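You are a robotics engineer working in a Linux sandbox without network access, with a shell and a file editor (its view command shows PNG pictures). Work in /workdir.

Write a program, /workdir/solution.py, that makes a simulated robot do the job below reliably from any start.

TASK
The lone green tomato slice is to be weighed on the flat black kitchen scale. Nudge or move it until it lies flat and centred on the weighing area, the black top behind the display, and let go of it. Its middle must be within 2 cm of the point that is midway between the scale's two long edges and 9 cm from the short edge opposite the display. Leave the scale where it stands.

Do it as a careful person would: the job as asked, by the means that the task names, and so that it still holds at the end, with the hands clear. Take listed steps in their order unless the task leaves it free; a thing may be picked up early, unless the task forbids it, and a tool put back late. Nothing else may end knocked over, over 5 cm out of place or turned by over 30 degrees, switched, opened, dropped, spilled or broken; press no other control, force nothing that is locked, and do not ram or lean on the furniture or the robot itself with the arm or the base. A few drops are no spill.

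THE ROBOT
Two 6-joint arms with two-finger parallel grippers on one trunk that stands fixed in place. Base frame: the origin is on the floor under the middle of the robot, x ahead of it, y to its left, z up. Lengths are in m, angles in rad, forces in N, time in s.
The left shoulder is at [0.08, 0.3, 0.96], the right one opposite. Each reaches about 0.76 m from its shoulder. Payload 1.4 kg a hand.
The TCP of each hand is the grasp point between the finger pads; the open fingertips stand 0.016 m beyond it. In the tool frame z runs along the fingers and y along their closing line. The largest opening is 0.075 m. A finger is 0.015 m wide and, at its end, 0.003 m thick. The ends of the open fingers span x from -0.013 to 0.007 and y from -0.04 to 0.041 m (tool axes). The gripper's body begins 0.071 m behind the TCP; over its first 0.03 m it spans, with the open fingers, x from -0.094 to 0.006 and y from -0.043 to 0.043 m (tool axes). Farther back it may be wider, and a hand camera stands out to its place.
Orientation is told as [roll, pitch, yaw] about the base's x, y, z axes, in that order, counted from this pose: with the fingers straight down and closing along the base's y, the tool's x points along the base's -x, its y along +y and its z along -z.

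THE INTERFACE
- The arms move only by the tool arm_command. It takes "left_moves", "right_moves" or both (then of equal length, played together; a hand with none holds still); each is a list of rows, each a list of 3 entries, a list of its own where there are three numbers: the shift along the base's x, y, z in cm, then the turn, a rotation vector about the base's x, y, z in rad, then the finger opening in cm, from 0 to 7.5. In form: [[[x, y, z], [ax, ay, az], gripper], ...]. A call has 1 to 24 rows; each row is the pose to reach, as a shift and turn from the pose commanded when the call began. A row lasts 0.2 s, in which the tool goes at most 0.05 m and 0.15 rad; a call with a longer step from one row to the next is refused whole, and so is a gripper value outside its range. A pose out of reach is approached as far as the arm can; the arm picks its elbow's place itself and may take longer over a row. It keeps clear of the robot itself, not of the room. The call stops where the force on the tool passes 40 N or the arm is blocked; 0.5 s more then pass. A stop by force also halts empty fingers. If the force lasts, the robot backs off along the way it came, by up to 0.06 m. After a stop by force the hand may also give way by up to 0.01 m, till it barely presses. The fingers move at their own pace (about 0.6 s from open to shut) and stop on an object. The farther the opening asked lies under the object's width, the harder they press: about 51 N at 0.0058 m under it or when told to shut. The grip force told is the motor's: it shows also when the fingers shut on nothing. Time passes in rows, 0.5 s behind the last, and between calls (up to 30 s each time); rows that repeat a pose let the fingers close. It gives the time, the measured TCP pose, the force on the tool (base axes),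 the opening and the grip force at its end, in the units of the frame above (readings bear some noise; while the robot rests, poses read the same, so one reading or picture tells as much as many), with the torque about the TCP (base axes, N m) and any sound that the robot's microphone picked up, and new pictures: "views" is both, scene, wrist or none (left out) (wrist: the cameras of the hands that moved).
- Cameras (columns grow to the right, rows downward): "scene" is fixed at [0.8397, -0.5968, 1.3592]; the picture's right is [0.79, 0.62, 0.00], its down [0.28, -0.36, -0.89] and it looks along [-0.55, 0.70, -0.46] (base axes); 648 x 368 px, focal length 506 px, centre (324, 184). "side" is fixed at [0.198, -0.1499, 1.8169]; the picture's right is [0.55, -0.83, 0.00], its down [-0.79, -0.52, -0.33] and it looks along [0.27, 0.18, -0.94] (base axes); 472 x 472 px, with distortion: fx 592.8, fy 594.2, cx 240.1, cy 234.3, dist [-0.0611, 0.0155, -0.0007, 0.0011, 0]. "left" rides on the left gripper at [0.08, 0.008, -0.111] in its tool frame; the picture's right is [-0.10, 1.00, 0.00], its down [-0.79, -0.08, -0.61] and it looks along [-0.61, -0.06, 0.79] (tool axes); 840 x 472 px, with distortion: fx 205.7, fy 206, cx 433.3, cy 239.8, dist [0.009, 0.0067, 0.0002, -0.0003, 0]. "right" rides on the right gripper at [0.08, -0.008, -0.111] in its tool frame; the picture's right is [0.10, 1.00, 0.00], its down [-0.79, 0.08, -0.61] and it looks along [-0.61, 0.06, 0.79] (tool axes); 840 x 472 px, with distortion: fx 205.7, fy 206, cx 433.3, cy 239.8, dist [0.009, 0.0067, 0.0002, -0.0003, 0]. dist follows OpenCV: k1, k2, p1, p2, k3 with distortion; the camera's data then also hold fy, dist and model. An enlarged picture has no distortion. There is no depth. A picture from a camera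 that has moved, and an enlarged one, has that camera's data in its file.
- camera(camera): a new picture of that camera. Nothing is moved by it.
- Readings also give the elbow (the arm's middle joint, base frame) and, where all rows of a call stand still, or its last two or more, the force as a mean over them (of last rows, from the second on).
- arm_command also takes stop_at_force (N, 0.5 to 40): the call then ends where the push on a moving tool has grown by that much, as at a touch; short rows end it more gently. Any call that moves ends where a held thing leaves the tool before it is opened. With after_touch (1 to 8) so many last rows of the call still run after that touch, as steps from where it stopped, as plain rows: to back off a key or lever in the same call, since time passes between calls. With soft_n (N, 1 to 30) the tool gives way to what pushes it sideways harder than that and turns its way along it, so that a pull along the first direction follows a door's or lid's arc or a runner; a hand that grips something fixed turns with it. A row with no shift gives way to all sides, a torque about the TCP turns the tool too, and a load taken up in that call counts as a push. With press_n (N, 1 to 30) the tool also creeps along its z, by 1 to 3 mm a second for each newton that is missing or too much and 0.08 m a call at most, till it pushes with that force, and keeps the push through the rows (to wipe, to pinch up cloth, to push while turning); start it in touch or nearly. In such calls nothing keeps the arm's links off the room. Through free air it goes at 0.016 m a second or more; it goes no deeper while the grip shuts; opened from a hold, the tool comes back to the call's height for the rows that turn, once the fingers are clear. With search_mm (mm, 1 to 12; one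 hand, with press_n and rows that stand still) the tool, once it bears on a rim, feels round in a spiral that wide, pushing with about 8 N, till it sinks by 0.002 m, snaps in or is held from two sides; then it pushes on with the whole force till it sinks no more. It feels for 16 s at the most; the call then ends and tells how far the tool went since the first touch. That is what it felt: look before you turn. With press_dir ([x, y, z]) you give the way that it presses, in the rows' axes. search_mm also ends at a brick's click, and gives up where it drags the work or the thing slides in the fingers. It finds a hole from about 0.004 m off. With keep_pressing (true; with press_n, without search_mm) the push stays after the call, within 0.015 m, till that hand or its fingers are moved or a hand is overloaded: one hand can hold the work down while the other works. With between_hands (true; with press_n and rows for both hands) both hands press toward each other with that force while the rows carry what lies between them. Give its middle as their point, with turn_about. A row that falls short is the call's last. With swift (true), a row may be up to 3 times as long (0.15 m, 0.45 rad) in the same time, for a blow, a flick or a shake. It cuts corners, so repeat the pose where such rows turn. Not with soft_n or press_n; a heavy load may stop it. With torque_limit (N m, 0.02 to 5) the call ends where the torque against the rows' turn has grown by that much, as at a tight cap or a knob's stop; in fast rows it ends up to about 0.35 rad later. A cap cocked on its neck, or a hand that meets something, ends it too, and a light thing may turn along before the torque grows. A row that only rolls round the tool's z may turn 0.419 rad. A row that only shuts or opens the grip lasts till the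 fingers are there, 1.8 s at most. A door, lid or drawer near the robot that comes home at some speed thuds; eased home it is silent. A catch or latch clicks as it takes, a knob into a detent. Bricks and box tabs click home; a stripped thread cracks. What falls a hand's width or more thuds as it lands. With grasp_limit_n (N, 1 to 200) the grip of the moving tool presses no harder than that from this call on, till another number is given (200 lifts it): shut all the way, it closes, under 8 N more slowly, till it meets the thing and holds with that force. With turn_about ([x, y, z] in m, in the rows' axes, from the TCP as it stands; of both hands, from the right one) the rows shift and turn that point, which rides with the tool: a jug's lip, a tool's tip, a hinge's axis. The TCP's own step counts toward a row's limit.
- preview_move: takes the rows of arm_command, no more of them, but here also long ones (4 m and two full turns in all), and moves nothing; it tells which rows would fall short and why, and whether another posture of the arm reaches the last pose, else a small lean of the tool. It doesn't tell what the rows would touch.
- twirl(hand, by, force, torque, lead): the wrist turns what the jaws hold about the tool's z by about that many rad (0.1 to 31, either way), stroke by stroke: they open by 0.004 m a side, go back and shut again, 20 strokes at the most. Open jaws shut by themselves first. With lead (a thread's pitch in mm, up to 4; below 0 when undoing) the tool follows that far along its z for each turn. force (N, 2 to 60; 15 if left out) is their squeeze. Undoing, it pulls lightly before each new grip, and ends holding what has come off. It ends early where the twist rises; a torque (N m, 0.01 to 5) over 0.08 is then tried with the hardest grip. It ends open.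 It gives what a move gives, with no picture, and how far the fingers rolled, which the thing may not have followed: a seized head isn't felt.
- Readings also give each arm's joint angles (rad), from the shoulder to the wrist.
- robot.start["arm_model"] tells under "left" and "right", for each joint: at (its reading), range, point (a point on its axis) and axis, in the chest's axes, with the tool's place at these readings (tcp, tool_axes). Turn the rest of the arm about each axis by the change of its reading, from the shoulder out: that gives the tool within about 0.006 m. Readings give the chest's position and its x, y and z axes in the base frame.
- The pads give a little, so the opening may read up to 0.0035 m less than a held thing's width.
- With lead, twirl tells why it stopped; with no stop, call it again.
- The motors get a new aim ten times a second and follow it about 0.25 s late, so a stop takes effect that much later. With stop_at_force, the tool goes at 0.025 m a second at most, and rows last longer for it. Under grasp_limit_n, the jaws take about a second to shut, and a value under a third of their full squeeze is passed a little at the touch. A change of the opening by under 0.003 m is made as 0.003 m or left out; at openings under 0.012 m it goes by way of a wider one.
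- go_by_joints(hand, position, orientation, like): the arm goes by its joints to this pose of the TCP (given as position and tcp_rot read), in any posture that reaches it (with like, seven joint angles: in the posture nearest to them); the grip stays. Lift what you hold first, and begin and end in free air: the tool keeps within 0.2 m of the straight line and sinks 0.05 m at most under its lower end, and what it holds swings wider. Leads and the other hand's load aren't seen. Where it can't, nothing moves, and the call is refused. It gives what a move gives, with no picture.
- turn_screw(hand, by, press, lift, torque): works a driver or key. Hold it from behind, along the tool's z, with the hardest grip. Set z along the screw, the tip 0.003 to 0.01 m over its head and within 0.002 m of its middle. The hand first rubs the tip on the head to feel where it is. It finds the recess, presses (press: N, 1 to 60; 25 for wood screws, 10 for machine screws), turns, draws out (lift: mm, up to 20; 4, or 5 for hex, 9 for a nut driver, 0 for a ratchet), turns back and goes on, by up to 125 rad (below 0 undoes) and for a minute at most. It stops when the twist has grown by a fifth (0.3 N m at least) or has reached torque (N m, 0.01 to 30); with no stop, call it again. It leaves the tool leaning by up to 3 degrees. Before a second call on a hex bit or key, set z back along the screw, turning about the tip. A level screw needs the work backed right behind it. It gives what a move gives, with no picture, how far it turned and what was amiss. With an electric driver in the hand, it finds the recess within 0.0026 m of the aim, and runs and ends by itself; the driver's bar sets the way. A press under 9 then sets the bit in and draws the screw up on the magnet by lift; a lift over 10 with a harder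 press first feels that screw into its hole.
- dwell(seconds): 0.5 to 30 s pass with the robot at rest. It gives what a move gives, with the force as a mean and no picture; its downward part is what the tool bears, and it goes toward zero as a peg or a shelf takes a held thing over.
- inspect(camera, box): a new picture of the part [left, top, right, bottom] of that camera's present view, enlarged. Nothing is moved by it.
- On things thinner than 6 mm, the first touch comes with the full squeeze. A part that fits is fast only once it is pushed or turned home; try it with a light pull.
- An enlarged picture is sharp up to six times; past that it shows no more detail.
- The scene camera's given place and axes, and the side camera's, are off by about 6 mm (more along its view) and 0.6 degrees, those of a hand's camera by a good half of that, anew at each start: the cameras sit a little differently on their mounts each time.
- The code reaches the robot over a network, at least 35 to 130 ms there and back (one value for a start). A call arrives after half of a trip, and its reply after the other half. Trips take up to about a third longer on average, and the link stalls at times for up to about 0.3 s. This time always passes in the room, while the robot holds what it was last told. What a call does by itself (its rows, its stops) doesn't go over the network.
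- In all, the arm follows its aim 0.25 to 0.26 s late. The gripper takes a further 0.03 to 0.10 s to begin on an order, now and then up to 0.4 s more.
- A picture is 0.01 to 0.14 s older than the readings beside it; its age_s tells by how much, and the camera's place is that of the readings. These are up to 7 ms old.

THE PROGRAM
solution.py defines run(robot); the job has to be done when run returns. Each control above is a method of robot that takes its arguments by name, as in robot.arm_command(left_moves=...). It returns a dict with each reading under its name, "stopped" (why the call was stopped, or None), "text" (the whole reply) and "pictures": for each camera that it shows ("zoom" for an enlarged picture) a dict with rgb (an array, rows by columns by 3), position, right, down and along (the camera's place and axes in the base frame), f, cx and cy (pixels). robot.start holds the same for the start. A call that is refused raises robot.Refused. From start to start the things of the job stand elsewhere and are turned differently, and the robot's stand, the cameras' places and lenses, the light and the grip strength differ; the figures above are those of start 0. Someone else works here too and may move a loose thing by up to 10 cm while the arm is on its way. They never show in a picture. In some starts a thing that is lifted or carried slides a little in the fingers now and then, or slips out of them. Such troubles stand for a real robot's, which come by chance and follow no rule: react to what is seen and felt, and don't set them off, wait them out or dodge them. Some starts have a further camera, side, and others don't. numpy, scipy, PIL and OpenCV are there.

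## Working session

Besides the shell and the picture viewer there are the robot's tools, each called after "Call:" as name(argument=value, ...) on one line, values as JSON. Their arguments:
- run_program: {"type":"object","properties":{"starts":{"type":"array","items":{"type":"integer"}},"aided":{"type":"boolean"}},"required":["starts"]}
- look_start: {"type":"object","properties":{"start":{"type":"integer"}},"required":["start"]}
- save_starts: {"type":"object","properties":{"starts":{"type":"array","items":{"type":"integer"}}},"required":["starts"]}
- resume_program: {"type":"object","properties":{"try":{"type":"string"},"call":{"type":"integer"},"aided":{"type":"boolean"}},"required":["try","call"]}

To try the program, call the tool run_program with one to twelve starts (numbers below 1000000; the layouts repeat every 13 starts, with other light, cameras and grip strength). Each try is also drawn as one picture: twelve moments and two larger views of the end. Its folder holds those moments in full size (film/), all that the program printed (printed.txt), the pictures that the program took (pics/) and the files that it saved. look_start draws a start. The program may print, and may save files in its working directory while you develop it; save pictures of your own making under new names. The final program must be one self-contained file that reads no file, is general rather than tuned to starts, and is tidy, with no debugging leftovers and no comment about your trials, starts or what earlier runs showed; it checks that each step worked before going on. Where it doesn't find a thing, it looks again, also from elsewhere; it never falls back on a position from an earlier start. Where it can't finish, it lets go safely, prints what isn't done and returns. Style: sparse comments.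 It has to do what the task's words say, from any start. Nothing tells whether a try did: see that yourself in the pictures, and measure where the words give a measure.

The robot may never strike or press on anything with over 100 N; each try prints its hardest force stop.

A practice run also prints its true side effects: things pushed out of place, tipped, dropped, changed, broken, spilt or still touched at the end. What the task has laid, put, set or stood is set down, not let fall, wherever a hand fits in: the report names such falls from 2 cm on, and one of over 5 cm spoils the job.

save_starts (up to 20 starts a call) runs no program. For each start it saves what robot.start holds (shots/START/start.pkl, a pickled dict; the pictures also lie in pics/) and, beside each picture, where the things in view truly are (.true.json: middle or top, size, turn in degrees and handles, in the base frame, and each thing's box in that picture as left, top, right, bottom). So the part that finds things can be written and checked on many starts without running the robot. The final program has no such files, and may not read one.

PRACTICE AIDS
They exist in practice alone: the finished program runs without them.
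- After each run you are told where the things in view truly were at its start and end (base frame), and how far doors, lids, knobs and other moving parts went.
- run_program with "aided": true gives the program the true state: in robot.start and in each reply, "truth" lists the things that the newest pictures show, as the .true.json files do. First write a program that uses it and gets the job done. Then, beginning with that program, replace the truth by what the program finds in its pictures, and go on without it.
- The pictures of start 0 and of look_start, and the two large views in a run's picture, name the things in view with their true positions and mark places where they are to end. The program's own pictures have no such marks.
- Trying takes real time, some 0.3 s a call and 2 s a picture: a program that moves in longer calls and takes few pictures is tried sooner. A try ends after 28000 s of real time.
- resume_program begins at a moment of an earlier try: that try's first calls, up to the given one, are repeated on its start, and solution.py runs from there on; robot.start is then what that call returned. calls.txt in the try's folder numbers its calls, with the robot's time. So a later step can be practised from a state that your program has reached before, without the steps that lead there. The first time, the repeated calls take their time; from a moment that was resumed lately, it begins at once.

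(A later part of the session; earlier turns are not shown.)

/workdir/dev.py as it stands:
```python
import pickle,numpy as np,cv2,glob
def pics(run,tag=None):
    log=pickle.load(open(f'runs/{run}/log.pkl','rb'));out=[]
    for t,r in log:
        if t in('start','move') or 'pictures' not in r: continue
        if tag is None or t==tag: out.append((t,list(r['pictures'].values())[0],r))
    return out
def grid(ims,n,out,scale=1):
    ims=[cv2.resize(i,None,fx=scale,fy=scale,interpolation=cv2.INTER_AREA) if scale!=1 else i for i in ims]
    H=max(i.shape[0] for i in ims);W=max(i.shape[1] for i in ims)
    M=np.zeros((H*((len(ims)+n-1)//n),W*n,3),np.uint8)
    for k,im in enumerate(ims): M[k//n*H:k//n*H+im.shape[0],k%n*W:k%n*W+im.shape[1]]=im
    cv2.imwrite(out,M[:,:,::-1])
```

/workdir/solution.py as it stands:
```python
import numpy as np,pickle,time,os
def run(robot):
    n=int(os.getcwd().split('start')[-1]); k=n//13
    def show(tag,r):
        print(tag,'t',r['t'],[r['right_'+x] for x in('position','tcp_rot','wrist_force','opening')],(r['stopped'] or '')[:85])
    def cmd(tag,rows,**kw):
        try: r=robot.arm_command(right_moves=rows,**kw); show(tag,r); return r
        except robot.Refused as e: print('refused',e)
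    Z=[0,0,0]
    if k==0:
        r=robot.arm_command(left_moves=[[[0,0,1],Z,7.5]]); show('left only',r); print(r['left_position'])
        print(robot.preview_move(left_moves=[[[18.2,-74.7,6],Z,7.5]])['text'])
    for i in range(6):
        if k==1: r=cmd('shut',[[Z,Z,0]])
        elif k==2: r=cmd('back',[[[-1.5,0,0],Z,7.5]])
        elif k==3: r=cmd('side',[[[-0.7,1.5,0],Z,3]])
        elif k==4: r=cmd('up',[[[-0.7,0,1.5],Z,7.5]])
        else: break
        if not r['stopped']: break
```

View /workdir/tmp/m1.png

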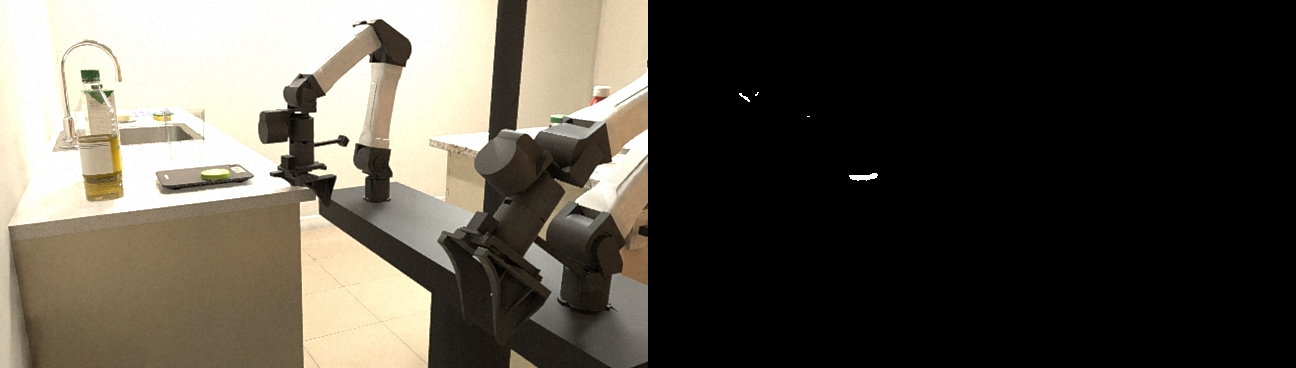

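```bash
cd /workdir && cat > core.py <<'E'
"""Centre the green tomato slice on the weighing area of the kitchen scale.

The arm's readings are too coarse for a slice that nearly fills the open gripper, so every
step is steered by the hand camera, which sees fingertips, slice and scale in one picture.
"""
import cv2
import numpy as np
from scipy.ndimage import gaussian_filter1d
from scipy.spatial.transform import Rotation

UP = np.array([0.0, 0.0, 1.0])
FINGERS_DOWN = np.diag([-1.0, 1.0, -1.0])

# Scale frame: origin in the middle of the top, x away from the display, z up.
SCALE_HALF = np.array([0.110, 0.085])
SCALE_CORNER = 0.020
SCALE_PLATE = 0.005
SCALE_HEIGHT = 0.018
DISPLAY_MIDDLE = np.array([-0.0859, 0.0, 0.0])
DISPLAY_HALF = np.array([0.0123, 0.0306])
TARE_BUTTON = np.array([-0.086, -0.055, 0.0])
SLICE_HALF_HEIGHT = 0.0055
GOAL = np.array([SCALE_HALF[0] - 0.09, 0.0, SLICE_HALF_HEIGHT])

# Height and radius of the slice's lower rim, waist and upper rim.
SLICE_RINGS = ((-SLICE_HALF_HEIGHT, 0.0332), (0.0, 0.0342), (SLICE_HALF_HEIGHT, 0.0330))

# Tool frame. The edge is a fingertip's silhouette, with y counted outward from its pad.
FINGER_EDGE = np.array([[-0.0362, 0.0, -0.020], [-0.0072, 0.0, 0.016], [0.0047, 0.0, 0.016],
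                        [0.0047, 0.0027, 0.016], [0.0053, 0.0065, -0.008]])
FINGER_ROOT = np.array([0.006, 0.034, -0.045])
GRIP_POINT = np.array([0.0005, 0.0, 0.0137])
OPEN = 0.075
GRIP_FORCE = 3.5

# How far each joint's command must lead before friction lets the joint move.
JOINT_PLAY = np.array([0.004, 0.016, 0.013, 0.010, 0.005, 0.004])
WORK_BOX = [213, 8, 653, 257]
FINGER_BOX = [345, 178, 520, 277]

CENTRED = 0.008
ACCEPTABLE = 0.015
ATTEMPTS = 6


class Retry(Exception):
    """This attempt failed, but another may work."""


class Blocked(Exception):
    """The arm met something that doesn't give."""


# ---------------------------------------------------------------- geometry

def turn(vector):
    return Rotation.from_rotvec(vector).as_matrix()


def turn_between(start, end):
    return Rotation.from_matrix(end @ start.T).as_rotvec()


def norm(v):
    return np.linalg.norm(v, axis=-1)


def unit(v):
    return v / (norm(v)[..., None] + 1e-12)


def attitude(heading, pitch):
    """Tool axes with the fingers swung from straight down by pitch toward heading."""
    return turn(heading * UP) @ turn([0.0, -pitch, 0.0]) @ FINGERS_DOWN


class Pose:
    def __init__(self, position, axes=np.eye(3)):
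        self.p = np.asarray(position, float)
        self.R = np.asarray(axes, float)

    def to_base(self, points):
        return np.asarray(points) @ self.R.T + self.p

    def from_base(self, points):
        return (np.asarray(points) - self.p) @ self.R

    def carrying(self, inner):
        return Pose(self.to_base(inner.p), self.R @ inner.R)

    def seen_from(self, outer):
        return Pose(outer.from_base(self.p), outer.R.T @ self.R)

    def nudged(self, step):
        return self.carrying(Pose(step[:3], turn(step[3:])))

    def toward(self, other, share):
        return Pose(self.p + share * (other.p - self.p),
                    turn(share * turn_between(self.R, other.R)) @ self.R)


def gripping_at(point, axes):
    return Pose(point - axes @ GRIP_POINT, axes)


# ---------------------------------------------------------------- pictures

class View:
    """A picture together with its camera."""

    def __init__(self, picture, pose=None):
        self.rgb = np.asarray(picture["rgb"], np.float32)
        self.size = np.array(self.rgb.shape[1::-1])
        axes = np.array([picture[k] for k in ("right", "down", "along")], float).T
        self.pose = pose or Pose(picture["position"], Rotation.from_matrix(axes).as_matrix())
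        self.f = np.array([picture["f"], picture.get("fy") or picture["f"]], float)
        self.centre = np.array([picture["cx"], picture["cy"]]) - 0.5
        self.dist = np.zeros(5) if picture.get("dist") is None else np.asarray(picture["dist"])
        self.hidden = np.zeros(self.rgb.shape[:2], np.uint8)

        colour = white_balanced(cv2.GaussianBlur(self.rgb, (0, 0), 0.8))
        hue, saturation, value = cv2.split(cv2.cvtColor(colour, cv2.COLOR_RGB2HSV))
        self.grey = colour.mean(2)
        self.chroma = colour[..., 1] - colour[..., 2]
        self.lime = np.uint8((hue > 60) & (hue < 105) & (saturation > 0.25) & (value > 55))

    def depth(self, points):
        return self.pose.from_base(points)[..., 2]

    def distortion(self, xy):
        r2 = np.minimum((xy ** 2).sum(-1, keepdims=True), 9.0)
        return 1 + self.dist[0] * r2 + self.dist[1] * r2 ** 2

    def project(self, points):
        local = self.pose.from_base(points)
        xy = local[..., :2] / np.maximum(local[..., 2:], 1e-3)
        return xy * self.distortion(xy) * self.f + self.centre

    def ray(self, pixel):
        seen = xy = (np.asarray(pixel, float) - self.centre) / self.f
        for _ in range(8):
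            xy = seen / self.distortion(xy)
        return unit(self.pose.R @ np.append(xy, 1.0))

    def shows(self, points):
        uv = self.project(points)
        inside = (uv > 3).all(-1) & (uv < self.size - 4).all(-1) & (self.depth(points) > 0.01)
        return inside & (sample(self.hidden, uv) == 0)

    def hide(self, points):
        mask = np.zeros_like(self.hidden)
        cv2.fillConvexPoly(mask, cv2.convexHull(np.int32(self.project(points).round())), 255)
        self.hidden |= cv2.dilate(mask, np.ones((9, 9), np.uint8))


def white_balanced(rgb):
    pixels = rgb[::3, ::3].reshape(-1, 3)
    top = pixels.max(1)
    pale = pixels[(pixels.min(1) > 0.7 * top) & (top < 250)]
    if len(pale) < 200:
        return rgb
    white = np.median(pale[pale[:, 1] >= np.percentile(pale[:, 1], 75)], 0)
    return rgb * np.float32(white.mean() / white)


def sample(image, uv):
    places = np.float32(uv).reshape(-1, uv.shape[-2], 2)
    values = cv2.remap(image, places, None, cv2.INTER_LINEAR, borderMode=cv2.BORDER_REPLICATE)
    return values.reshape(uv.shape[:-1])


def find_edges(image, uv, normals, reach):
    """Offset along each normal of the steepest rise within reach, and that rise's height."""
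    span = np.ceil(reach.max()) + 4
    t = np.arange(-span, span + 0.25, 0.5)
    profile = sample(image, uv[:, None] + t[:, None] * normals[:, None])
    slope = gaussian_filter1d(profile, 1.5, axis=1, order=1)
    fade = (1 - 0.5 * (t / reach[:, None]) ** 2) * (np.abs(t) <= reach[:, None])
    k = np.clip((slope * fade).argmax(1), 6, len(t) - 7)
    rows = np.arange(len(uv))
    a, b, c = slope[rows, k - 1], slope[rows, k], slope[rows, k + 1]
    fine = np.clip(0.5 * (a - c) / np.minimum(a - 2 * b + c, -1e-6), -1, 1)
    return t[k] + 0.5 * fine, profile[rows, k + 6] - profile[rows, k - 6]


def fit_outline(view, image, guess, outline, spread, reaches):
    """Move the pose from guess, by about spread at most, until the outline lies on edges.

    outline(pose) gives the thing's edge points, with the edge's direction and the direction
    to its brighter side. Returns the pose and which of the points in view matched.
    """
    pose, stiffness = guess, np.diag(1 / np.square(spread))
    for reach in reaches:
        points, along, brighter = outline(pose)
        shown = view.shows(pose.to_base(points))
        if shown.sum() < 12:
            return guess, np.zeros(1, bool)
        points, along, brighter = points[shown], along[shown], brighter[shown]
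        uv, ahead, beside = view.project(
            pose.to_base([points, points + 1e-4 * along, points + 1e-4 * brighter]))
        normals = unit(ahead - uv)[:, ::-1] * [1, -1]
        normals *= np.sign((normals * (beside - uv)).sum(1, keepdims=True))
        pixel = view.depth(pose.to_base(points)) / view.f[0]
        offset, rise = find_edges(image, uv, normals, np.clip(reach / pixel, 2.0, 60.0))
        edges = uv + offset[:, None] * normals
        strong = rise > max(12.0, 0.25 * np.percentile(rise, 80))

        def misses(trial):
            return ((view.project(trial.to_base(points)) - edges) * normals).sum(1) * pixel

        for _ in range(4):
            miss = misses(pose)
            slopes = np.array([misses(pose.nudged(d)) - miss for d in 1e-5 * np.eye(6)]) / 1e-5
            weight = strong / (1 + (miss / np.maximum(0.3 * reach, 0.7 * pixel)) ** 2) / 0.002 ** 2
            drift = np.array([pose.p - guess.p, turn_between(guess.R, pose.R)]) @ pose.R
            pose = pose.nudged(-np.linalg.solve(
                (slopes * weight) @ slopes.T + stiffness,
                slopes @ (weight * miss) + stiffness @ drift.ravel()))
    return pose, strong & (np.abs(misses(pose)) < np.maximum(0.0015, 1.2 * pixel))


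# ---------------------------------------------------------------- the slice

def slice_body(count=72):
    angles = np.linspace(0, 2 * np.pi, count, endpoint=False)
    return np.vstack([np.c_[r * np.cos(angles), r * np.sin(angles), np.full(count, z)]
                      for z, r in SLICE_RINGS])


def fit_slice(view, guess):
    """Middle of the level slice near guess, and a score from 0 to 1 for shape and colour."""
    body = slice_body()

    def outline(pose):
        uv = np.float32(view.project(pose.to_base(body)))
        hull = body[cv2.convexHull(uv, returnPoints=False).ravel()]
        return hull, unit(np.roll(hull, 1, 0) - np.roll(hull, -1, 0)), -unit(hull)

    pose, matched = fit_outline(view, view.chroma, Pose(guess), outline,
                                [0.1] * 3 + [1e-4] * 3, (0.010, 0.005, 0.003, 0.002))
    green = sample(view.lime, view.project(pose.to_base(0.85 * body))).mean()
    whole = view.shows(pose.to_base(body)).mean()
    return pose.p, matched.mean() * whole * min(1.0, 2 * green)


def find_slices(view):
    """Scored places of the lime-green patches, ranged by the slice's width; best first."""
    mask = cv2.morphologyEx(view.lime, cv2.MORPH_CLOSE, np.ones((3, 3), np.uint8))
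    contours, _ = cv2.findContours(mask, cv2.RETR_EXTERNAL, cv2.CHAIN_APPROX_NONE)
    found = []
    for contour in sorted(contours, key=cv2.contourArea, reverse=True)[:10]:
        if cv2.contourArea(contour) < 25:
            break
        rays = np.array([view.ray(pixel) for pixel in cv2.convexHull(contour)[:, 0]])
        half_angle = np.arccos((rays @ rays.T).min()) / 2 + 0.5 / view.f[0]
        middle = view.ray(cv2.minAreaRect(contour)[0])
        found.append(fit_slice(view, view.pose.p + middle * SLICE_RINGS[1][1] / np.sin(half_angle)))
    return sorted(found, key=lambda place: -place[1])


# ---------------------------------------------------------------- the scale

def rounded_rectangle(half, radius):
    """Points round it and their outward normals."""
    points, normals = [], []
    corners = np.array([[1, 1], [-1, 1], [-1, -1], [1, -1]]) * (half - radius)
    for k, corner in enumerate(corners):
        side = corners[(k + 1) % 4] - corner
        count = int(norm(side) / 0.005)
        arc = [(0.0, k + part) for part in (0.2, 0.4, 0.6, 0.8) if radius > 0]
        for share, quarter in arc + [((i + 0.5) / count, k + 1) for i in range(count)]:
            normal = np.array([np.cos(quarter * np.pi / 2), np.sin(quarter * np.pi / 2)])
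            points.append([*(corner + share * side + radius * normal), 0.0])
            normals.append([*normal, 0.0])
    return np.array(points), np.array(normals)


def fit_scale(view, guess, spread, reaches):
    rim, outward = rounded_rectangle(SCALE_HALF, SCALE_CORNER)
    window, away = rounded_rectangle(DISPLAY_HALF, 0.0)
    brighter = np.vstack([outward, -away])

    def outline(pose):
        facing = ((pose.from_base(view.pose.p) - rim) * outward).sum(1) > 0
        points = np.vstack([rim - SCALE_PLATE * facing[:, None] * UP, window + DISPLAY_MIDDLE])
        return points, np.cross(UP, brighter), brighter

    return fit_outline(view, view.grey, guess, outline, spread, reaches)


def shows_display(view, scale):
    window, _ = rounded_rectangle(DISPLAY_HALF - 0.002, 0.0)
    around, _ = rounded_rectangle(DISPLAY_HALF + 0.004, 0.0)
    window, around = (scale.to_base(points + DISPLAY_MIDDLE) for points in (window, around))
    lit, dark = (np.median(sample(view.grey, view.project(p))) for p in (window, around))
    return view.shows(window).mean() > 0.5 and lit > 1.3 * dark + 10


def find_scale(view, near):
    """Search the level plane through near for a dark plate with a lit display."""
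    cell = 0.005
    grid = np.dstack(np.meshgrid(*2 * [cell * np.arange(-70, 71)], [0.0]))
    ground = near + grid
    shown = view.shows(ground)
    plan = np.log(sample(view.grey, view.project(ground)) + 10)
    plan = np.float32(np.where(shown, plan - np.log(np.median(view.grey) / 2 + 10), 0))

    peaks = []
    for axes in turn(np.radians(np.arange(0, 360, 10))[:, None] * UP):
        local = grid[35:-35, 35:-35] @ axes
        outside = (np.abs(local[..., :2]) - SCALE_HALF).max(-1)
        window = (np.abs(local - DISPLAY_MIDDLE)[..., :2] < DISPLAY_HALF).all(-1)
        plate, border = (outside < 0) & ~window, (outside >= 0) & (outside < 0.025)
        pattern = border / border.sum() + 0.3 * window / window.sum() - 1.3 * plate / plate.sum()
        score = cv2.filter2D(plan, -1, pattern, borderType=cv2.BORDER_CONSTANT)
        peaks.append((score.max(), Pose(ground.reshape(-1, 3)[score.argmax()], axes)))

    best, most = None, 60
    for _, guess in sorted(peaks, key=lambda peak: -peak[0])[:6]:
        scale, matched = fit_scale(view, guess, (0.05, 0.05, 0.03, 0.1, 0.1, 0.2),
                                   (0.025, 0.018, 0.012, 0.008, 0.005, 0.003, 0.002))
        level = scale.R[2, 2] > np.cos(0.25)
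        if level and matched.mean() > 0.7 and matched.sum() > most and shows_display(view, scale):
            best, most = scale, matched.sum()
    return best


# ---------------------------------------------------------------- the hand

def both_fingers(points, opening):
    return [(points + [0, opening / 2, 0]) * [1, side, 1] for side in (-1, 1)]


def fit_fingers(view, tool, opening):
    points, along, brighter = [], [], []
    for edge in both_fingers(FINGER_EDGE, opening):
        for a, b in zip(edge, edge[1:]):
            count = max(1, int(norm(b - a) / 0.0015))
            outward = -np.sign(a[1]) * np.cross(b - a, tool.from_base(view.pose.p) - a)
            points += [a + (b - a) * (i + 0.5) / count for i in range(count)]
            along += count * [unit(b - a)]
            brighter += count * [unit(outward)]
    outline = np.array([points, along, brighter])
    return fit_outline(view, view.grey, tool, lambda pose: outline, [0.004] * 6,
                       (0.010, 0.006, 0.003, 0.002))


class Arm:
    """Kinematics of one arm."""

    def __init__(self, start, side):
        model = start["arm_model"][side]
        chest = Pose(start["chest position"], np.transpose(start["chest axes"]))
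        limits = np.array(model["range"])
        moving = limits[:, 1] > limits[:, 0]
        self.limits = limits[moving].T + [[0.06], [-0.06]]
        self.rest = np.array(model["at"])[moving]
        self.points = chest.to_base(np.array(model["point"])[moving])
        self.axes = unit(np.array(model["axis"])[moving] @ chest.R.T)
        self.tool = chest.carrying(Pose(
            model["tcp"], Rotation.from_matrix(np.transpose(model["tool_axes"])).as_matrix()))

    def chain(self, joints):
        link, points, axes = Pose(np.zeros(3)), [], []
        for point, axis, R in zip(self.points, self.axes,
                                  turn(self.axes * (joints - self.rest)[:, None])):
            points.append(link.to_base(point))
            axes.append(link.R @ axis)
            link = link.carrying(Pose(point - R @ point, R))
        return link.carrying(self.tool), np.array(points), np.array(axes)

    def solve(self, target, joints):
        """Joint angles nearest to the target pose, and whether they reach it."""
        for _ in range(60):
            tool, points, axes = self.chain(joints)
            error = np.r_[target.p - tool.p, 0.2 * turn_between(tool.R, target.R)]
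            if norm(error) < 5e-5:
                break
            slopes = np.c_[np.cross(axes, tool.p - points), 0.2 * axes]
            step = slopes @ np.linalg.solve(slopes.T @ slopes + 1e-4 * np.eye(6), error)
            joints = np.clip(joints + step * min(1.0, 0.3 / np.abs(step).max()), *self.limits)
        return joints, norm(error) < 1e-3

    def bearing(self, point):
        """Heading and distance of a point from the shoulder's upright axis."""
        x, y, _ = point - self.points[0]
        return np.arctan2(y, x), np.hypot(x, y)


class Hand:
    """Moves one arm, making up for its joints' play, and takes its camera's pictures."""

    def __init__(self, robot, side):
        self.robot, self.side = robot, side
        self.arm = Arm(robot.start, side)
        self.joints = self.arm.rest
        self.skew = np.eye(3)
        self.grip = OPEN
        self.update(robot.start)
        self.forget_command()
        self.mount = View(robot.start["pictures"][side]).pose.seen_from(self.reading)
        self.calibrated = False

    @property
    def pose(self):
        """The reading, turned by the tilt error that the camera has found in it."""
        return Pose(self.reading.p, self.skew @ self.reading.R)

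    def update(self, reply):
        angles = Rotation.from_euler("xyz", reply[f"{self.side}_tcp_rot"])
        self.reading = Pose(reply[f"{self.side}_position"], angles.as_matrix() @ FINGERS_DOWN)
        self.opening = reply[f"{self.side}_opening"]
        self.joints, _ = self.arm.solve(self.reading, self.joints)

    def forget_command(self):
        self.command = self.reading
        self.lead = np.zeros(6)
        self.play = np.array([-JOINT_PLAY, JOINT_PLAY])

    def solve(self, target):
        return self.arm.solve(Pose(target.p, self.skew.T @ target.R), self.joints)

    def send(self, poses):
        rows = [[(100 * (pose.p - self.command.p)).tolist(),
                 turn_between(self.command.R, pose.R).tolist(), 100 * self.grip] for pose in poses]
        reply = self.robot.arm_command(**{f"{self.side}_moves": rows}, grasp_limit_n=GRIP_FORCE)
        self.command = poses[-1]
        self.update(reply)
        if reply["stopped"] or "out of reach" in reply["text"]:
            self.forget_command()
            reason = reply["stopped"] or "the pose is out of reach"
            raise (Blocked if "force" in reason or "blocked" in reason else Retry)(reason)

    def move(self, target, step=0.005):
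        """Go there in a straight line, by about step per row, easing in and out."""
        goal = Pose(target.p, self.skew.T @ target.R)
        length = max(norm(goal.p - self.reading.p) / step,
                     norm(turn_between(self.reading.R, goal.R)) / (3 * step))
        count = int(length) + 3
        start, joints, lead, poses = self.joints, self.joints, self.lead, [self.command]
        for share in (1 - np.cos(np.pi * np.arange(1, count + 1) / count)) / 2:
            before, (joints, _) = joints, self.arm.solve(self.reading.toward(goal, share), joints)
            lead = np.clip(lead + 10 * (joints - before), *self.play)
            last, (pose, _, _) = poses[-1], self.arm.chain(joints + lead)
            parts = 1 + int(max(norm(pose.p - last.p) / 0.04,
                                norm(turn_between(last.R, pose.R)) / 0.12))
            poses += [last.toward(pose, (i + 1) / parts) for i in range(parts)]
        poses = poses[1:] + poses[-1:]
        for i in range(0, len(poses), 24):
            self.send(poses[i:i + 24])

        # Where a joint was led as far as its play, what it still trails by corrects that play.
        self.lead = joints + lead - self.joints
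        led = self.play == lead
        self.play += 0.6 * led * (self.lead - self.play)
        self.play = np.clip(self.play, np.outer([-2.5, 0.1], JOINT_PLAY),
                            np.outer([-0.1, 2.5], JOINT_PLAY))

    def shift(self, offset, step=0.005):
        self.move(Pose(self.pose.p + offset, self.pose.R), step)

    def set_grip(self, opening):
        self.grip = opening
        self.send(5 * [self.command])

    def picture(self, box=None):
        if box is None:
            picture = self.robot.camera(camera=self.side)["pictures"][self.side]
        else:
            picture = self.robot.inspect(camera=self.side, box=box)["pictures"]["zoom"]
        return View(picture, self.pose.carrying(self.mount))

    def calibrate(self):
        """Find how the camera sits on its mount from where it sees the fingertips."""
        view = self.picture(FINGER_BOX)
        tool, matched = fit_fingers(view, self.pose, self.opening)
        if matched.mean() > 0.7:
            self.mount, self.calibrated = view.pose.seen_from(tool), True

    def hide_fingers(self, view):
        for finger in both_fingers(np.vstack([FINGER_EDGE, FINGER_ROOT]), self.opening):
            view.hide(self.pose.to_base(finger))


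# ---------------------------------------------------------------- the job

class Job:
    def __init__(self, robot):
        self.robot = robot
        self.hand = None
        self.slice = None
        self.scale = None

    def spot_slice(self, pictures):
        """Rough place of the slice from the fixed cameras, or None."""
        found = [place for name in ("side", "scene") if name in pictures
                 for place in find_slices(View(pictures[name]))
                 if place[1] > 0.75 and 0.1 < place[0][0] < 1.0 and abs(place[0][1]) < 1.0]
        return max(found, key=lambda place: place[1])[0] if found else None

    def raise_a_hand(self):
        """Draw the better-placed hand back from the counter's edge and up over it."""
        hands = [Hand(self.robot, side) for side in ("right", "left")]
        if self.slice is not None:
            hands.sort(key=lambda hand: hand.arm.bearing(self.slice)[1])
            hands = hands[:1] + [h for h in hands[1:] if h.arm.bearing(self.slice)[1] < 0.66]
        for hand in hands:
            try:
                hand.shift([-0.03, 0.0, 0.0], 0.01)
                hand.shift([0.0, 0.0, 0.09], 0.015)
            except Blocked:
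                if hand is hands[-1]:
                    raise
            else:
                self.hand = hand
                return

    def go_to_lookout(self, point, swing=0.0, higher=0.0):
        heading, distance = self.hand.arm.bearing(point)
        outward = turn((heading + swing) * UP)[:, 0]
        place = self.hand.arm.points[0] + np.clip(distance - 0.19, 0.3, 0.45) * outward
        place[2] = point[2] + 0.16 + higher
        self.hand.move(Pose(place, attitude(heading + swing, np.radians(35))), 0.018)

    def survey(self):
        """Find slice and scale afresh from above, looking from several places if need be."""
        for swing, higher in ((0, 0), (0.2, 0.03), (-0.2, 0.03), (0.55, 0.06), (-0.55, 0.06)):
            if self.slice is None or swing:
                names = [n for n in ("side", "scene") if n in self.robot.start["pictures"]]
                spotted = self.spot_slice(
                    {n: self.robot.camera(camera=n)["pictures"][n] for n in names})
                self.slice = self.slice if spotted is None else spotted
            ahead = self.hand.arm.points[0] + [0.5, 0.0, 0.02]
            self.go_to_lookout(ahead if self.slice is None else self.slice, swing, higher)
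            if not self.hand.calibrated:
                self.hand.calibrate()
            for box in (WORK_BOX, None):
                view = self.hand.picture(box)
                if self.see_slice(view, 0.5):
                    scale = find_scale(view, self.slice - SLICE_HALF_HEIGHT * UP)
                    if scale and self.hand.calibrated:
                        return self.level(view, scale)
        raise Retry("the slice and the scale weren't both found")

    def see_slice(self, view, within):
        for place, score in find_slices(view):
            if score > 0.5 and (self.slice is None or norm(place - self.slice) < within):
                self.slice = place
                self.hand.hide_fingers(view)
                view.hide(place + 1.05 * slice_body(24))
                return True
        return False

    def level(self, view, scale):
        """The scale is level, so any tilt that it seems to have is the hand's."""
        before = self.hand.pose
        self.hand.skew = turn(np.cross(scale.R[:, 2], UP)) @ self.hand.skew
        after = self.hand.pose
        self.scale = after.carrying(scale.seen_from(before))
        view.pose = after.carrying(self.hand.mount)
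        view.hidden[:] = 0
        self.slice, score = fit_slice(view, after.to_base(before.from_base(self.slice)))
        if score < 0.5:
            raise Retry("the slice doesn't lie flat")

    def look(self):
        """Follow slice and scale from close by."""
        view = self.hand.picture(WORK_BOX)
        if not self.see_slice(view, 0.04):
            raise Retry("the slice is no longer where it was")
        scale, matched = fit_scale(view, self.scale, (0.01, 0.01, 0.01, 0.03, 0.03, 0.03),
                                   (0.016, 0.010, 0.006, 0.003, 0.002))
        if matched.mean() < 0.5:
            raise Retry("the scale is no longer where it was")
        self.level(view, scale)

    def off_centre(self):
        return norm((self.scale.from_base(self.slice) - GOAL)[:2])

    def lies_on_scale(self):
        return abs(self.scale.from_base(self.slice)[2] - GOAL[2]) < 0.008

    def choose_attitude(self):
        """The steepest reachable hand whose fingers clear the tare button and the scale's rim."""
        heading, _ = self.hand.arm.bearing(self.slice)
        goal = self.scale.to_base(GOAL)
        to_goal = turn((self.hand.arm.bearing(goal)[0] - heading) * UP)
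        for swing in np.radians([0, 15, -15, 30, -30, 45, -45]):
            across = turn((heading + swing) * UP)[:, 1]
            tips = self.scale.from_base(self.slice + np.outer([-0.039, 0.039], across))[:, :2]
            if norm(tips - TARE_BUTTON[:2]).min() < 0.021:
                continue
            if not self.lies_on_scale() and (np.abs(tips) < SCALE_HALF + 0.008).all(1).any():
                continue
            for pitch in np.radians(np.arange(30, 51, 2)):
                axes = attitude(heading + swing, pitch)
                poses = [gripping_at(point + offset, R)
                         for point, R in ((self.slice, axes), (goal, to_goal @ axes))
                         for offset in (0 * UP, 0.05 * UP + 0.012 * turn(heading * UP)[:, 0])]
                if all(self.hand.solve(pose)[1] for pose in poses):
                    return axes, to_goal @ axes
        raise Retry("no clear way to take the slice is within reach")

    def steer(self, aim, tolerance, step=0.005):
        """Move and look until the hand is at aim(), within tolerance ahead, across and up."""
        for _ in range(6):
            self.hand.move(aim(), step)
            self.look()
            pose, target = self.hand.pose, aim()
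            across = target.R[:, 1]
            miss = pose.to_base(GRIP_POINT) - target.to_base(GRIP_POINT)
            miss = np.array([np.cross(across, UP), across, UP]) @ miss
            if (np.abs(miss) < tolerance).all() and abs(pose.R[2, 1]) < 0.025:
                return
            step = min(step, 0.005)
        raise Retry("the hand doesn't settle where it should")

    def pick_up(self, axes):
        def over_slice(height):
            return lambda: gripping_at(self.slice + height * UP, axes)

        self.steer(over_slice(0.06), (0.02, 0.02, 0.02), 0.012)
        self.steer(over_slice(0.020), (0.004, 0.0015, 0.005))
        self.steer(over_slice(0.0), (0.004, 0.003, 0.002), 0.004)
        self.hand.set_grip(0.0)
        if not 0.058 < self.hand.opening < 0.072:
            raise Retry("the fingers didn't close on the slice")

    def carry(self, axes):
        def slice_to(place, R):
            def aim():
                held = self.hand.pose.from_base(self.slice)
                if norm(held - GRIP_POINT) > 0.015:
                    raise Retry("the slice has slipped")
                return Pose(self.scale.to_base(place) - R @ held, R)
            return aim

        self.look()
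        lifted = np.append(self.scale.from_base(self.slice)[:2], GOAL[2] + 0.012)
        self.steer(slice_to(lifted, self.hand.pose.R), (0.01, 0.01, 0.004), 0.004)
        self.steer(slice_to(GOAL + 0.011 * UP, axes), (0.004, 0.003, 0.006), 0.007)
        self.steer(slice_to(GOAL - 0.001 * UP, axes), (0.007, 0.007, 0.002), 0.004)

    def let_go(self):
        """Set down whatever is still held, open the fingers and draw them up."""
        if self.hand.grip < OPEN:
            gap = self.scale.from_base(self.hand.pose.to_base(GRIP_POINT))[2] - GOAL[2]
            if gap > 0.005 and self.hand.opening > 0.05:
                self.hand.shift(-gap * UP)
            self.hand.set_grip(OPEN)
        if self.scale and self.scale.from_base(self.hand.pose.p)[2] < 0.06:
            self.hand.shift(0.05 * UP, 0.007)

    def do(self):
        self.slice = self.spot_slice(self.robot.start["pictures"])
        self.raise_a_hand()
        for attempt in range(ATTEMPTS + 1):
            try:
                self.survey()
                allowed = CENTRED if attempt < 3 else ACCEPTABLE
                if self.lies_on_scale() and self.off_centre() < allowed:
                    return print(f"Done: the slice lies {100 * self.off_centre():.1f} cm "
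                                 "from the middle of the weighing area.")
                if attempt < ATTEMPTS:
                    at_slice, at_goal = self.choose_attitude()
                    self.pick_up(at_slice)
                    self.carry(at_goal)
            except Retry as trouble:
                print(f"Looking again: {trouble}.")
            self.let_go()
        print("Not done: the slice wasn't seen lying centred on the weighing area.")


def run(robot):
    job = Job(robot)
    try:
        job.do()
    except (Blocked, Retry, robot.Refused) as trouble:
        print(f"Not done: the slice isn't centred on the scale ({trouble}).")
        if job.hand:
            try:
                job.let_go()
            except (Blocked, Retry, robot.Refused):
                print("The hand couldn't be drawn clear.")
E
cat > devtail.py <<'E'


# ======== development instrumentation
import pickle, os, sys, traceback
np.set_printoptions(linewidth=200, suppress=True, precision=1)
LOG = []
OPTS = dict(__OPTS__)
_run, _move, _level, _pic, _grip = run, Hand.move, Job.level, Hand.picture, Hand.set_grip
class Spy:
    def __init__(s, r):
        s.r = r; s.Refused = r.Refused; s.start = dict(r.start); s.truth = None
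        s.start['pictures'] = {k: v for k, v in r.start['pictures'].items() if k not in OPTS.get('blind', ())}
    def __getattr__(s, n):
        def f(**k):
            rep = getattr(s.r, n)(**k); s.last = rep
            if rep.get('truth'): s.truth = rep['truth']
            if rep.get('stopped'): print('   STOP', rep['stopped'])
            return rep
        return f
def move(s, target, step=0.005):
    p0 = s.pose; q0 = s.joints
    try: _move(s, target, step)
    finally:
        print('  move', (target.p - p0.p) * 1e3, 'err', (s.pose.p - target.p) * 1e3, np.degrees(turn_between(target.R, s.pose.R)), 'dq', (s.joints - q0) * 1e3, 'lead', s.lead * 1e3, 't', s.robot.last.get('t'))
def pic(s, box=None):
    r = _pic(s, box)
    p = list(s.robot.last['pictures'].values())[0]
    LOG.append(dict(pic=p, cam=(r.pose.p, r.pose.R), hand=(s.pose.p, s.pose.R), opening=s.opening, box=box, truth=s.robot.truth,
                    scale=JOB[0].scale and (JOB[0].scale.p, JOB[0].scale.R), slice=JOB[0].slice))
    return r
def level(s, view, scale):
    sk = s.hand.skew
    _level(s, view, scale)
    h = s.hand.pose; a = h.R[:, 1]; F = np.array([np.cross(a, UP), a, UP])
    t = ''
    if s.robot.truth:
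        T = {x['name']: x for x in s.robot.truth}
        if 'kitchen scale' in T and 'green tomato slice' in T:
            sc = T['kitchen scale']; S = Pose(np.array(sc['centre']) + 0.009 * UP, turn(np.radians(sc['yaw'] + 90) * UP))
            t = f"TRUE {S.from_base(T['green tomato slice']['centre']) * 1e3} tilt {T['green tomato slice']['tilt']}"
    LOG[-1].update(fit_scale=(s.scale.p, s.scale.R), fit_slice=s.slice, fit_cam=(view.pose.p, view.pose.R))
    print(f' look{len(LOG) - 1} grip-slice', F @ (h.to_base(GRIP_POINT) - s.slice) * 1e3, 'roll %.1f pitch %.1f' % (np.degrees(h.R[2, 1]), np.degrees(np.arccos(-h.R[2, 2]))),
          'dskew', np.degrees(turn_between(sk, s.hand.skew))[:2], 'slice in scale', s.scale.from_base(s.slice) * 1e3, t)
def grip(s, o):
    _grip(s, o); print(' grip', o, s.opening, s.robot.last[s.side + '_gripper_force'])
JOB = []
_init = Job.__init__
def init(s, r): _init(s, r); JOB.append(s)
Hand.move, Job.level, Hand.picture, Hand.set_grip, Job.__init__ = move, level, pic, grip, init
def run(robot):
    try: _run(Spy(robot))
    except Exception: traceback.print_exc(file=sys.stdout)
    pickle.dump(LOG, open('log.pkl', 'wb'))
E
cat > build.sh <<'E'
#!/bin/bash
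# usage: build.sh [opts]   -> instrumented solution.py ;  build.sh final -> plain
if [ "$1" = final ]; then cp core.py solution.py; else (cat core.py; sed "s/__OPTS__/$1/" devtail.py) > solution.py; fi
python -c "import ast;ast.parse(open('solution.py').read())"
E
chmod +x build.sh; ./build.sh
cat > t9.py <<'E'
from core import *
from dev import *
import time
np.set_printoptions(linewidth=200,suppress=True,precision=1)
for i in [0,1,3,4,5,6,7,9,10,11,12]:
    run_=f'007_start{i}'
    s=pickle.load(open(f'runs/{run_}/log.pkl','rb'))[0][1]
    T={t['name']:t for t in s['truth']};sc=T['kitchen scale'];S=Pose(np.array(sc['centre'])+[0,0,0.009],turn(np.radians(sc['yaw']+90)*UP));sl=np.array(T['green tomato slice']['centre'])
    for tag in('far','far_zoom'):
        t0=time.time();v=View(pics(run_,tag)[0][1]);p,score=find_slices(v)[0]
        v.hide(p+1.05*slice_body(24))
        P=find_scale(v,p-0.0055*UP)
        print(i,tag,round(score,2),None if P is None else ((P.from_base(p)-S.from_base(sl))*1e3,np.degrees(turn_between(S.R,P.R))),round(time.time()-t0,2))
E
python t9.py
```

```text
0 far 1.0 (array([-3.4,  2.4,  3.2]), array([ 1.3, -1. ,  0.6])) 0.16
0 far_zoom 0.96 (array([-2.3,  2.5,  2.5]), array([ 1.4, -1.1,  0.6])) 0.16
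1 far 1.0 (array([-1.5, -0.4,  1.4]), array([ 2. , -2.1,  0.1])) 0.15
1 far_zoom 1.0 (array([-3.8,  0.7,  2.2]), array([ 1.9, -2.3,  0.1])) 0.15
3 far 1.0 (array([ 5.6, -3.4, -3.1]), array([ 1.5,  1.6, -1.5])) 0.16
3 far_zoom 0.86 (array([ 6.7, -3.7, -4.4]), array([ 1.4,  1.5, -1.6])) 0.16
4 far 0.96 (array([-11.1,   3.5,   7.6]), array([-2.1, -4.4,  4. ])) 0.15
4 far_zoom 0.92 (array([-9.8,  3.4,  6.2]), array([-2.1, -4.6,  4. ])) 0.16
5 far 1.0 (array([-12.6,   0.4,  10.3]), array([ 1.7, -3.7,  2.3])) 0.16
5 far_zoom 1.0 (array([-13.3,   1.1,  10.3]), array([ 1.7, -4. ,  2.3])) 0.16
6 far 1.0 (array([-0.1,  1.1,  1. ]), array([ 1.4,  2.5, -3.8])) 0.15
6 far_zoom 0.88 (array([-0.6,  2. ,  1.5]), array([ 1.3,  2.2, -3.8])) 0.16
7 far 1.0 (array([ 10.3, -11.5,  -6.9]), array([-5.4,  1.8, -1.3])) 0.16
7 far_zoom 0.96 (array([ 9.3, -7.4, -6.3]), array([-4.7,  1.5, -1.2])) 0.16
9 far 1.0 (array([ 6.7, -9.2, -5.1]), array([ 0.7,  0.1, -1.8])) 0.16
9 far_zoom 1.0 (array([ 5.4, -8. , -4.4]), array([ 0.7,  0.3, -2. ])) 0.16
10 far 1.0 (array([-9.8,  0.9,  6.9]), array([ 4.8, -1.6, -1.4])) 0.16
10 far_zoom 0.92 (array([-10.1,   1.3,   6.6]), array([ 4.9, -1.7, -1.5])) 0.16
11 far 0.99 (array([-0.1, -1.2,  0.7]), array([ 0.9,  0.8, -0.8])) 0.15
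11 far_zoom 0.84 (array([-1. , -0.3,  1.3]), array([ 1.1,  0.7, -0.8])) 0.16
12 far 1.0 (array([-9.1,  1.6,  7.1]), array([ 1.7, -2.3,  0.7])) 0.15
12 far_zoom 1.0 (array([-8.3,  1.7,  6.1]), array([ 1.6, -2.1,  0.6])) 0.16
```

Call:
run_program(starts=[0], aided=true)

```text
start 0: the program ran to its end; ended at 85 s after 49 calls; force stops 0; side effects: none; picture: runs/010_start0/film.png
truly, at the start (base frame, m): green tomato slice middle [0.566, -0.001, 0.933], turned 173.0 degrees; kitchen scale pan top [0.579, -0.03, 0.928], turned -45.0 degrees; kitchen scale tare button middle [0.544, -0.143, 0.929], slid to -0.0 (shut 0.0, open 0.002); sunflower oil bottle middle [0.636, 0.255, 1.046], turned -45.0 degrees; kitchen scale middle [0.566, -0.043, 0.919], turned -45.0 degrees; lid middle [0.636, 0.255, 1.177], turned -45.0 degrees; measuring jug middle [0.779, -0.256, 0.982], turned -15.0 degrees; cupboard door middle [0.489, -0.165, 0.515], turned to 0.0 degrees (shut 0.0, open 94.0); buttermilk carton middle [0.771, 0.106, 1.026], turned -35.0 degrees
truly, at the end (base frame, m): green tomato slice middle [0.572, -0.035, 0.933], turned 175.0 degrees; kitchen scale pan top [0.579, -0.03, 0.928], turned -45.0 degrees; kitchen scale tare button middle [0.544, -0.143, 0.929], slid to -0.0 (shut 0.0, open 0.002); kitchen scale middle [0.566, -0.043, 0.919], turned -45.0 degrees; sunflower oil bottle middle [0.636, 0.255, 1.046], turned -45.0 degrees; lid middle [0.636, 0.255, 1.177], turned -45.0 degrees; measuring jug middle [0.779, -0.256, 0.982], turned -15.0 degrees; lid middle [0.771, 0.106, 1.141], turned -35.0 degrees; buttermilk carton middle [0.771, 0.106, 1.026], turned -35.0 degrees
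truly, parts that move: kitchen scale tare button slides from 0 (shut) to 2 (open) mm: -0 at the start, -0 to -0 on the way, -0 at the end; cupboard door turns from 0 (shut) to 94 (open) degrees: 0 at the start, 0 to 0 on the way, 0 at the end
skew [0.2 0.2] slice in scale [25.6 29.2  5.1] TRUE [25.5 28.3  5. ] tilt 0
  move [ -1.1  -0.3 -38.1] err [ 1.3  1.9 -0.6] [ 0.1 -0.2  0. ] dq [   3.7  -59.9  265.9 -210.8    5.5    0.5] lead [  2.7 -21.4   8.9  -7.5   5.7  -1.9] t 62.5
 look12 grip-slice [ 1.9 -0.7 17.6] roll -0.2 pitch 39.9 dskew [-0.3  0.2] slice in scale [26.7 29.5  5.2] TRUE [25.5 28.3  5. ] tilt 0
  move [ -1.9  -0.5 -17.6] err [0.3 1.  1.4] [ 0.1 -0.3  0.1] dq [  1.5 -21.  104.3 -90.3  -1.9   1.1] lead [  2.4 -17.    5.9  -5.2  -4.9   2.3] t 64.9
 look13 grip-slice [0.8 0.5 0.9] roll -0.2 pitch 40.5 dskew [-0.  -0.3] slice in scale [26.9 29.6  5.2] TRUE [25.5 28.3  5. ] tilt 0
 grip 0.0 0.0594 3.2
 look14 grip-slice [-6.4 -0.2  2.9] roll -0.3 pitch 40.5 dskew [-0.1 -0.1] slice in scale [34.1 28.7  3. ] TRUE [25.5 28.3  6. ] tilt 0
  move [ 0.  -0.  14.5] err [ 0.1  0.5 -1.6] [0.1 0.2 0.1] dq [ -0.4   8.  -66.   59.8  -3.6   0.4] lead [  2.8  16.5 -23.1  13.3  -1.3   1.3] t 69.5
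 look15 grip-slice [-6.8 -0.3  3.3] roll 0.0 pitch 40.5 dskew [0.1 0. ] slice in scale [35.1 28.5 17.4] TRUE [26.2 29.  20. ] tilt 0
  move [  9.5 -30.   -0.7] err [-2.  -0.3 -2.3] [0.  0.3 0.2] dq [-53.4 -30.9  57.7 -12.9  -4.    1.3] lead [ -2.4 -12.3  -9.8  -1.1   2.2   2.2] t 71.9
 look16 grip-slice [-8.   0.2  3.6] roll 0.2 pitch 39.7 dskew [0.  0.1] slice in scale [20.1  4.2 13.1] TRUE [ 9.9  5.7 16. ] tilt 1
  move [ 2.8 -3.   3.4] err [-0.3  0.9  3.6] [-0.  -0.2  0.1] dq [ -4.   -1.  -21.7  13.9   2.7  -6. ] lead [ -4.7  -0.7 -13.9   4.9   3.9  -2.1] t 73.8
 look17 grip-slice [-7.8  0.1  3.6] roll -0.1 pitch 40.2 dskew [0.1 0. ] slice in scale [20.6  1.3 20.7] TRUE [10.6  2.1 24. ] tilt 0
  move [  0.6  -1.2 -16.2] err [-0.8  0.  -1.2] [-0.1  0.3  0. ] dq [ -2.5   1.8  61.5 -54.3  -2.7   0.4] lead [-4.2 -6.3  2.6 -7.7 -4.3 -1.8] t 76.2
 look18 grip-slice [-8.3  0.2  3.7] roll 0.1 pitch 39.5 dskew [-0.1  0.2] slice in scale [19.4  0.   3.1] TRUE [9.9 1.4 6. ] tilt 1
 grip 0.075 0.0749 0.1
  move [ 0.  0. 50.] err [1.8 0.5 0. ] [ 0.3 -0.2  0.1] dq [  -1.9   43.  -271.7  223.6   -4.6   -0.7] lead [ -2.1  13.5 -12.6  12.4   0.4  -1. ] t 81.0
  move [-155.1  -80.9   95.7] err [ 1.4 -0.8  0.6] [ 0.1 -0.2 -0. ] dq [  -4.1 -627.3  486.5  220.     2.5   -3.8] lead [  2.1 -15.1   3.8  13.3   7.4   0.2] t 84.6
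 look19 grip-slice [-174.1   -0.8  151.1] roll 0.2 pitch 35.6 dskew [ 0.4 -0.3] slice in scale [10.8  2.1  4.7] TRUE [9.9 1.4 5. ] tilt 0
Done: the slice lies 0.9 cm from the middle of the weighing area.
```

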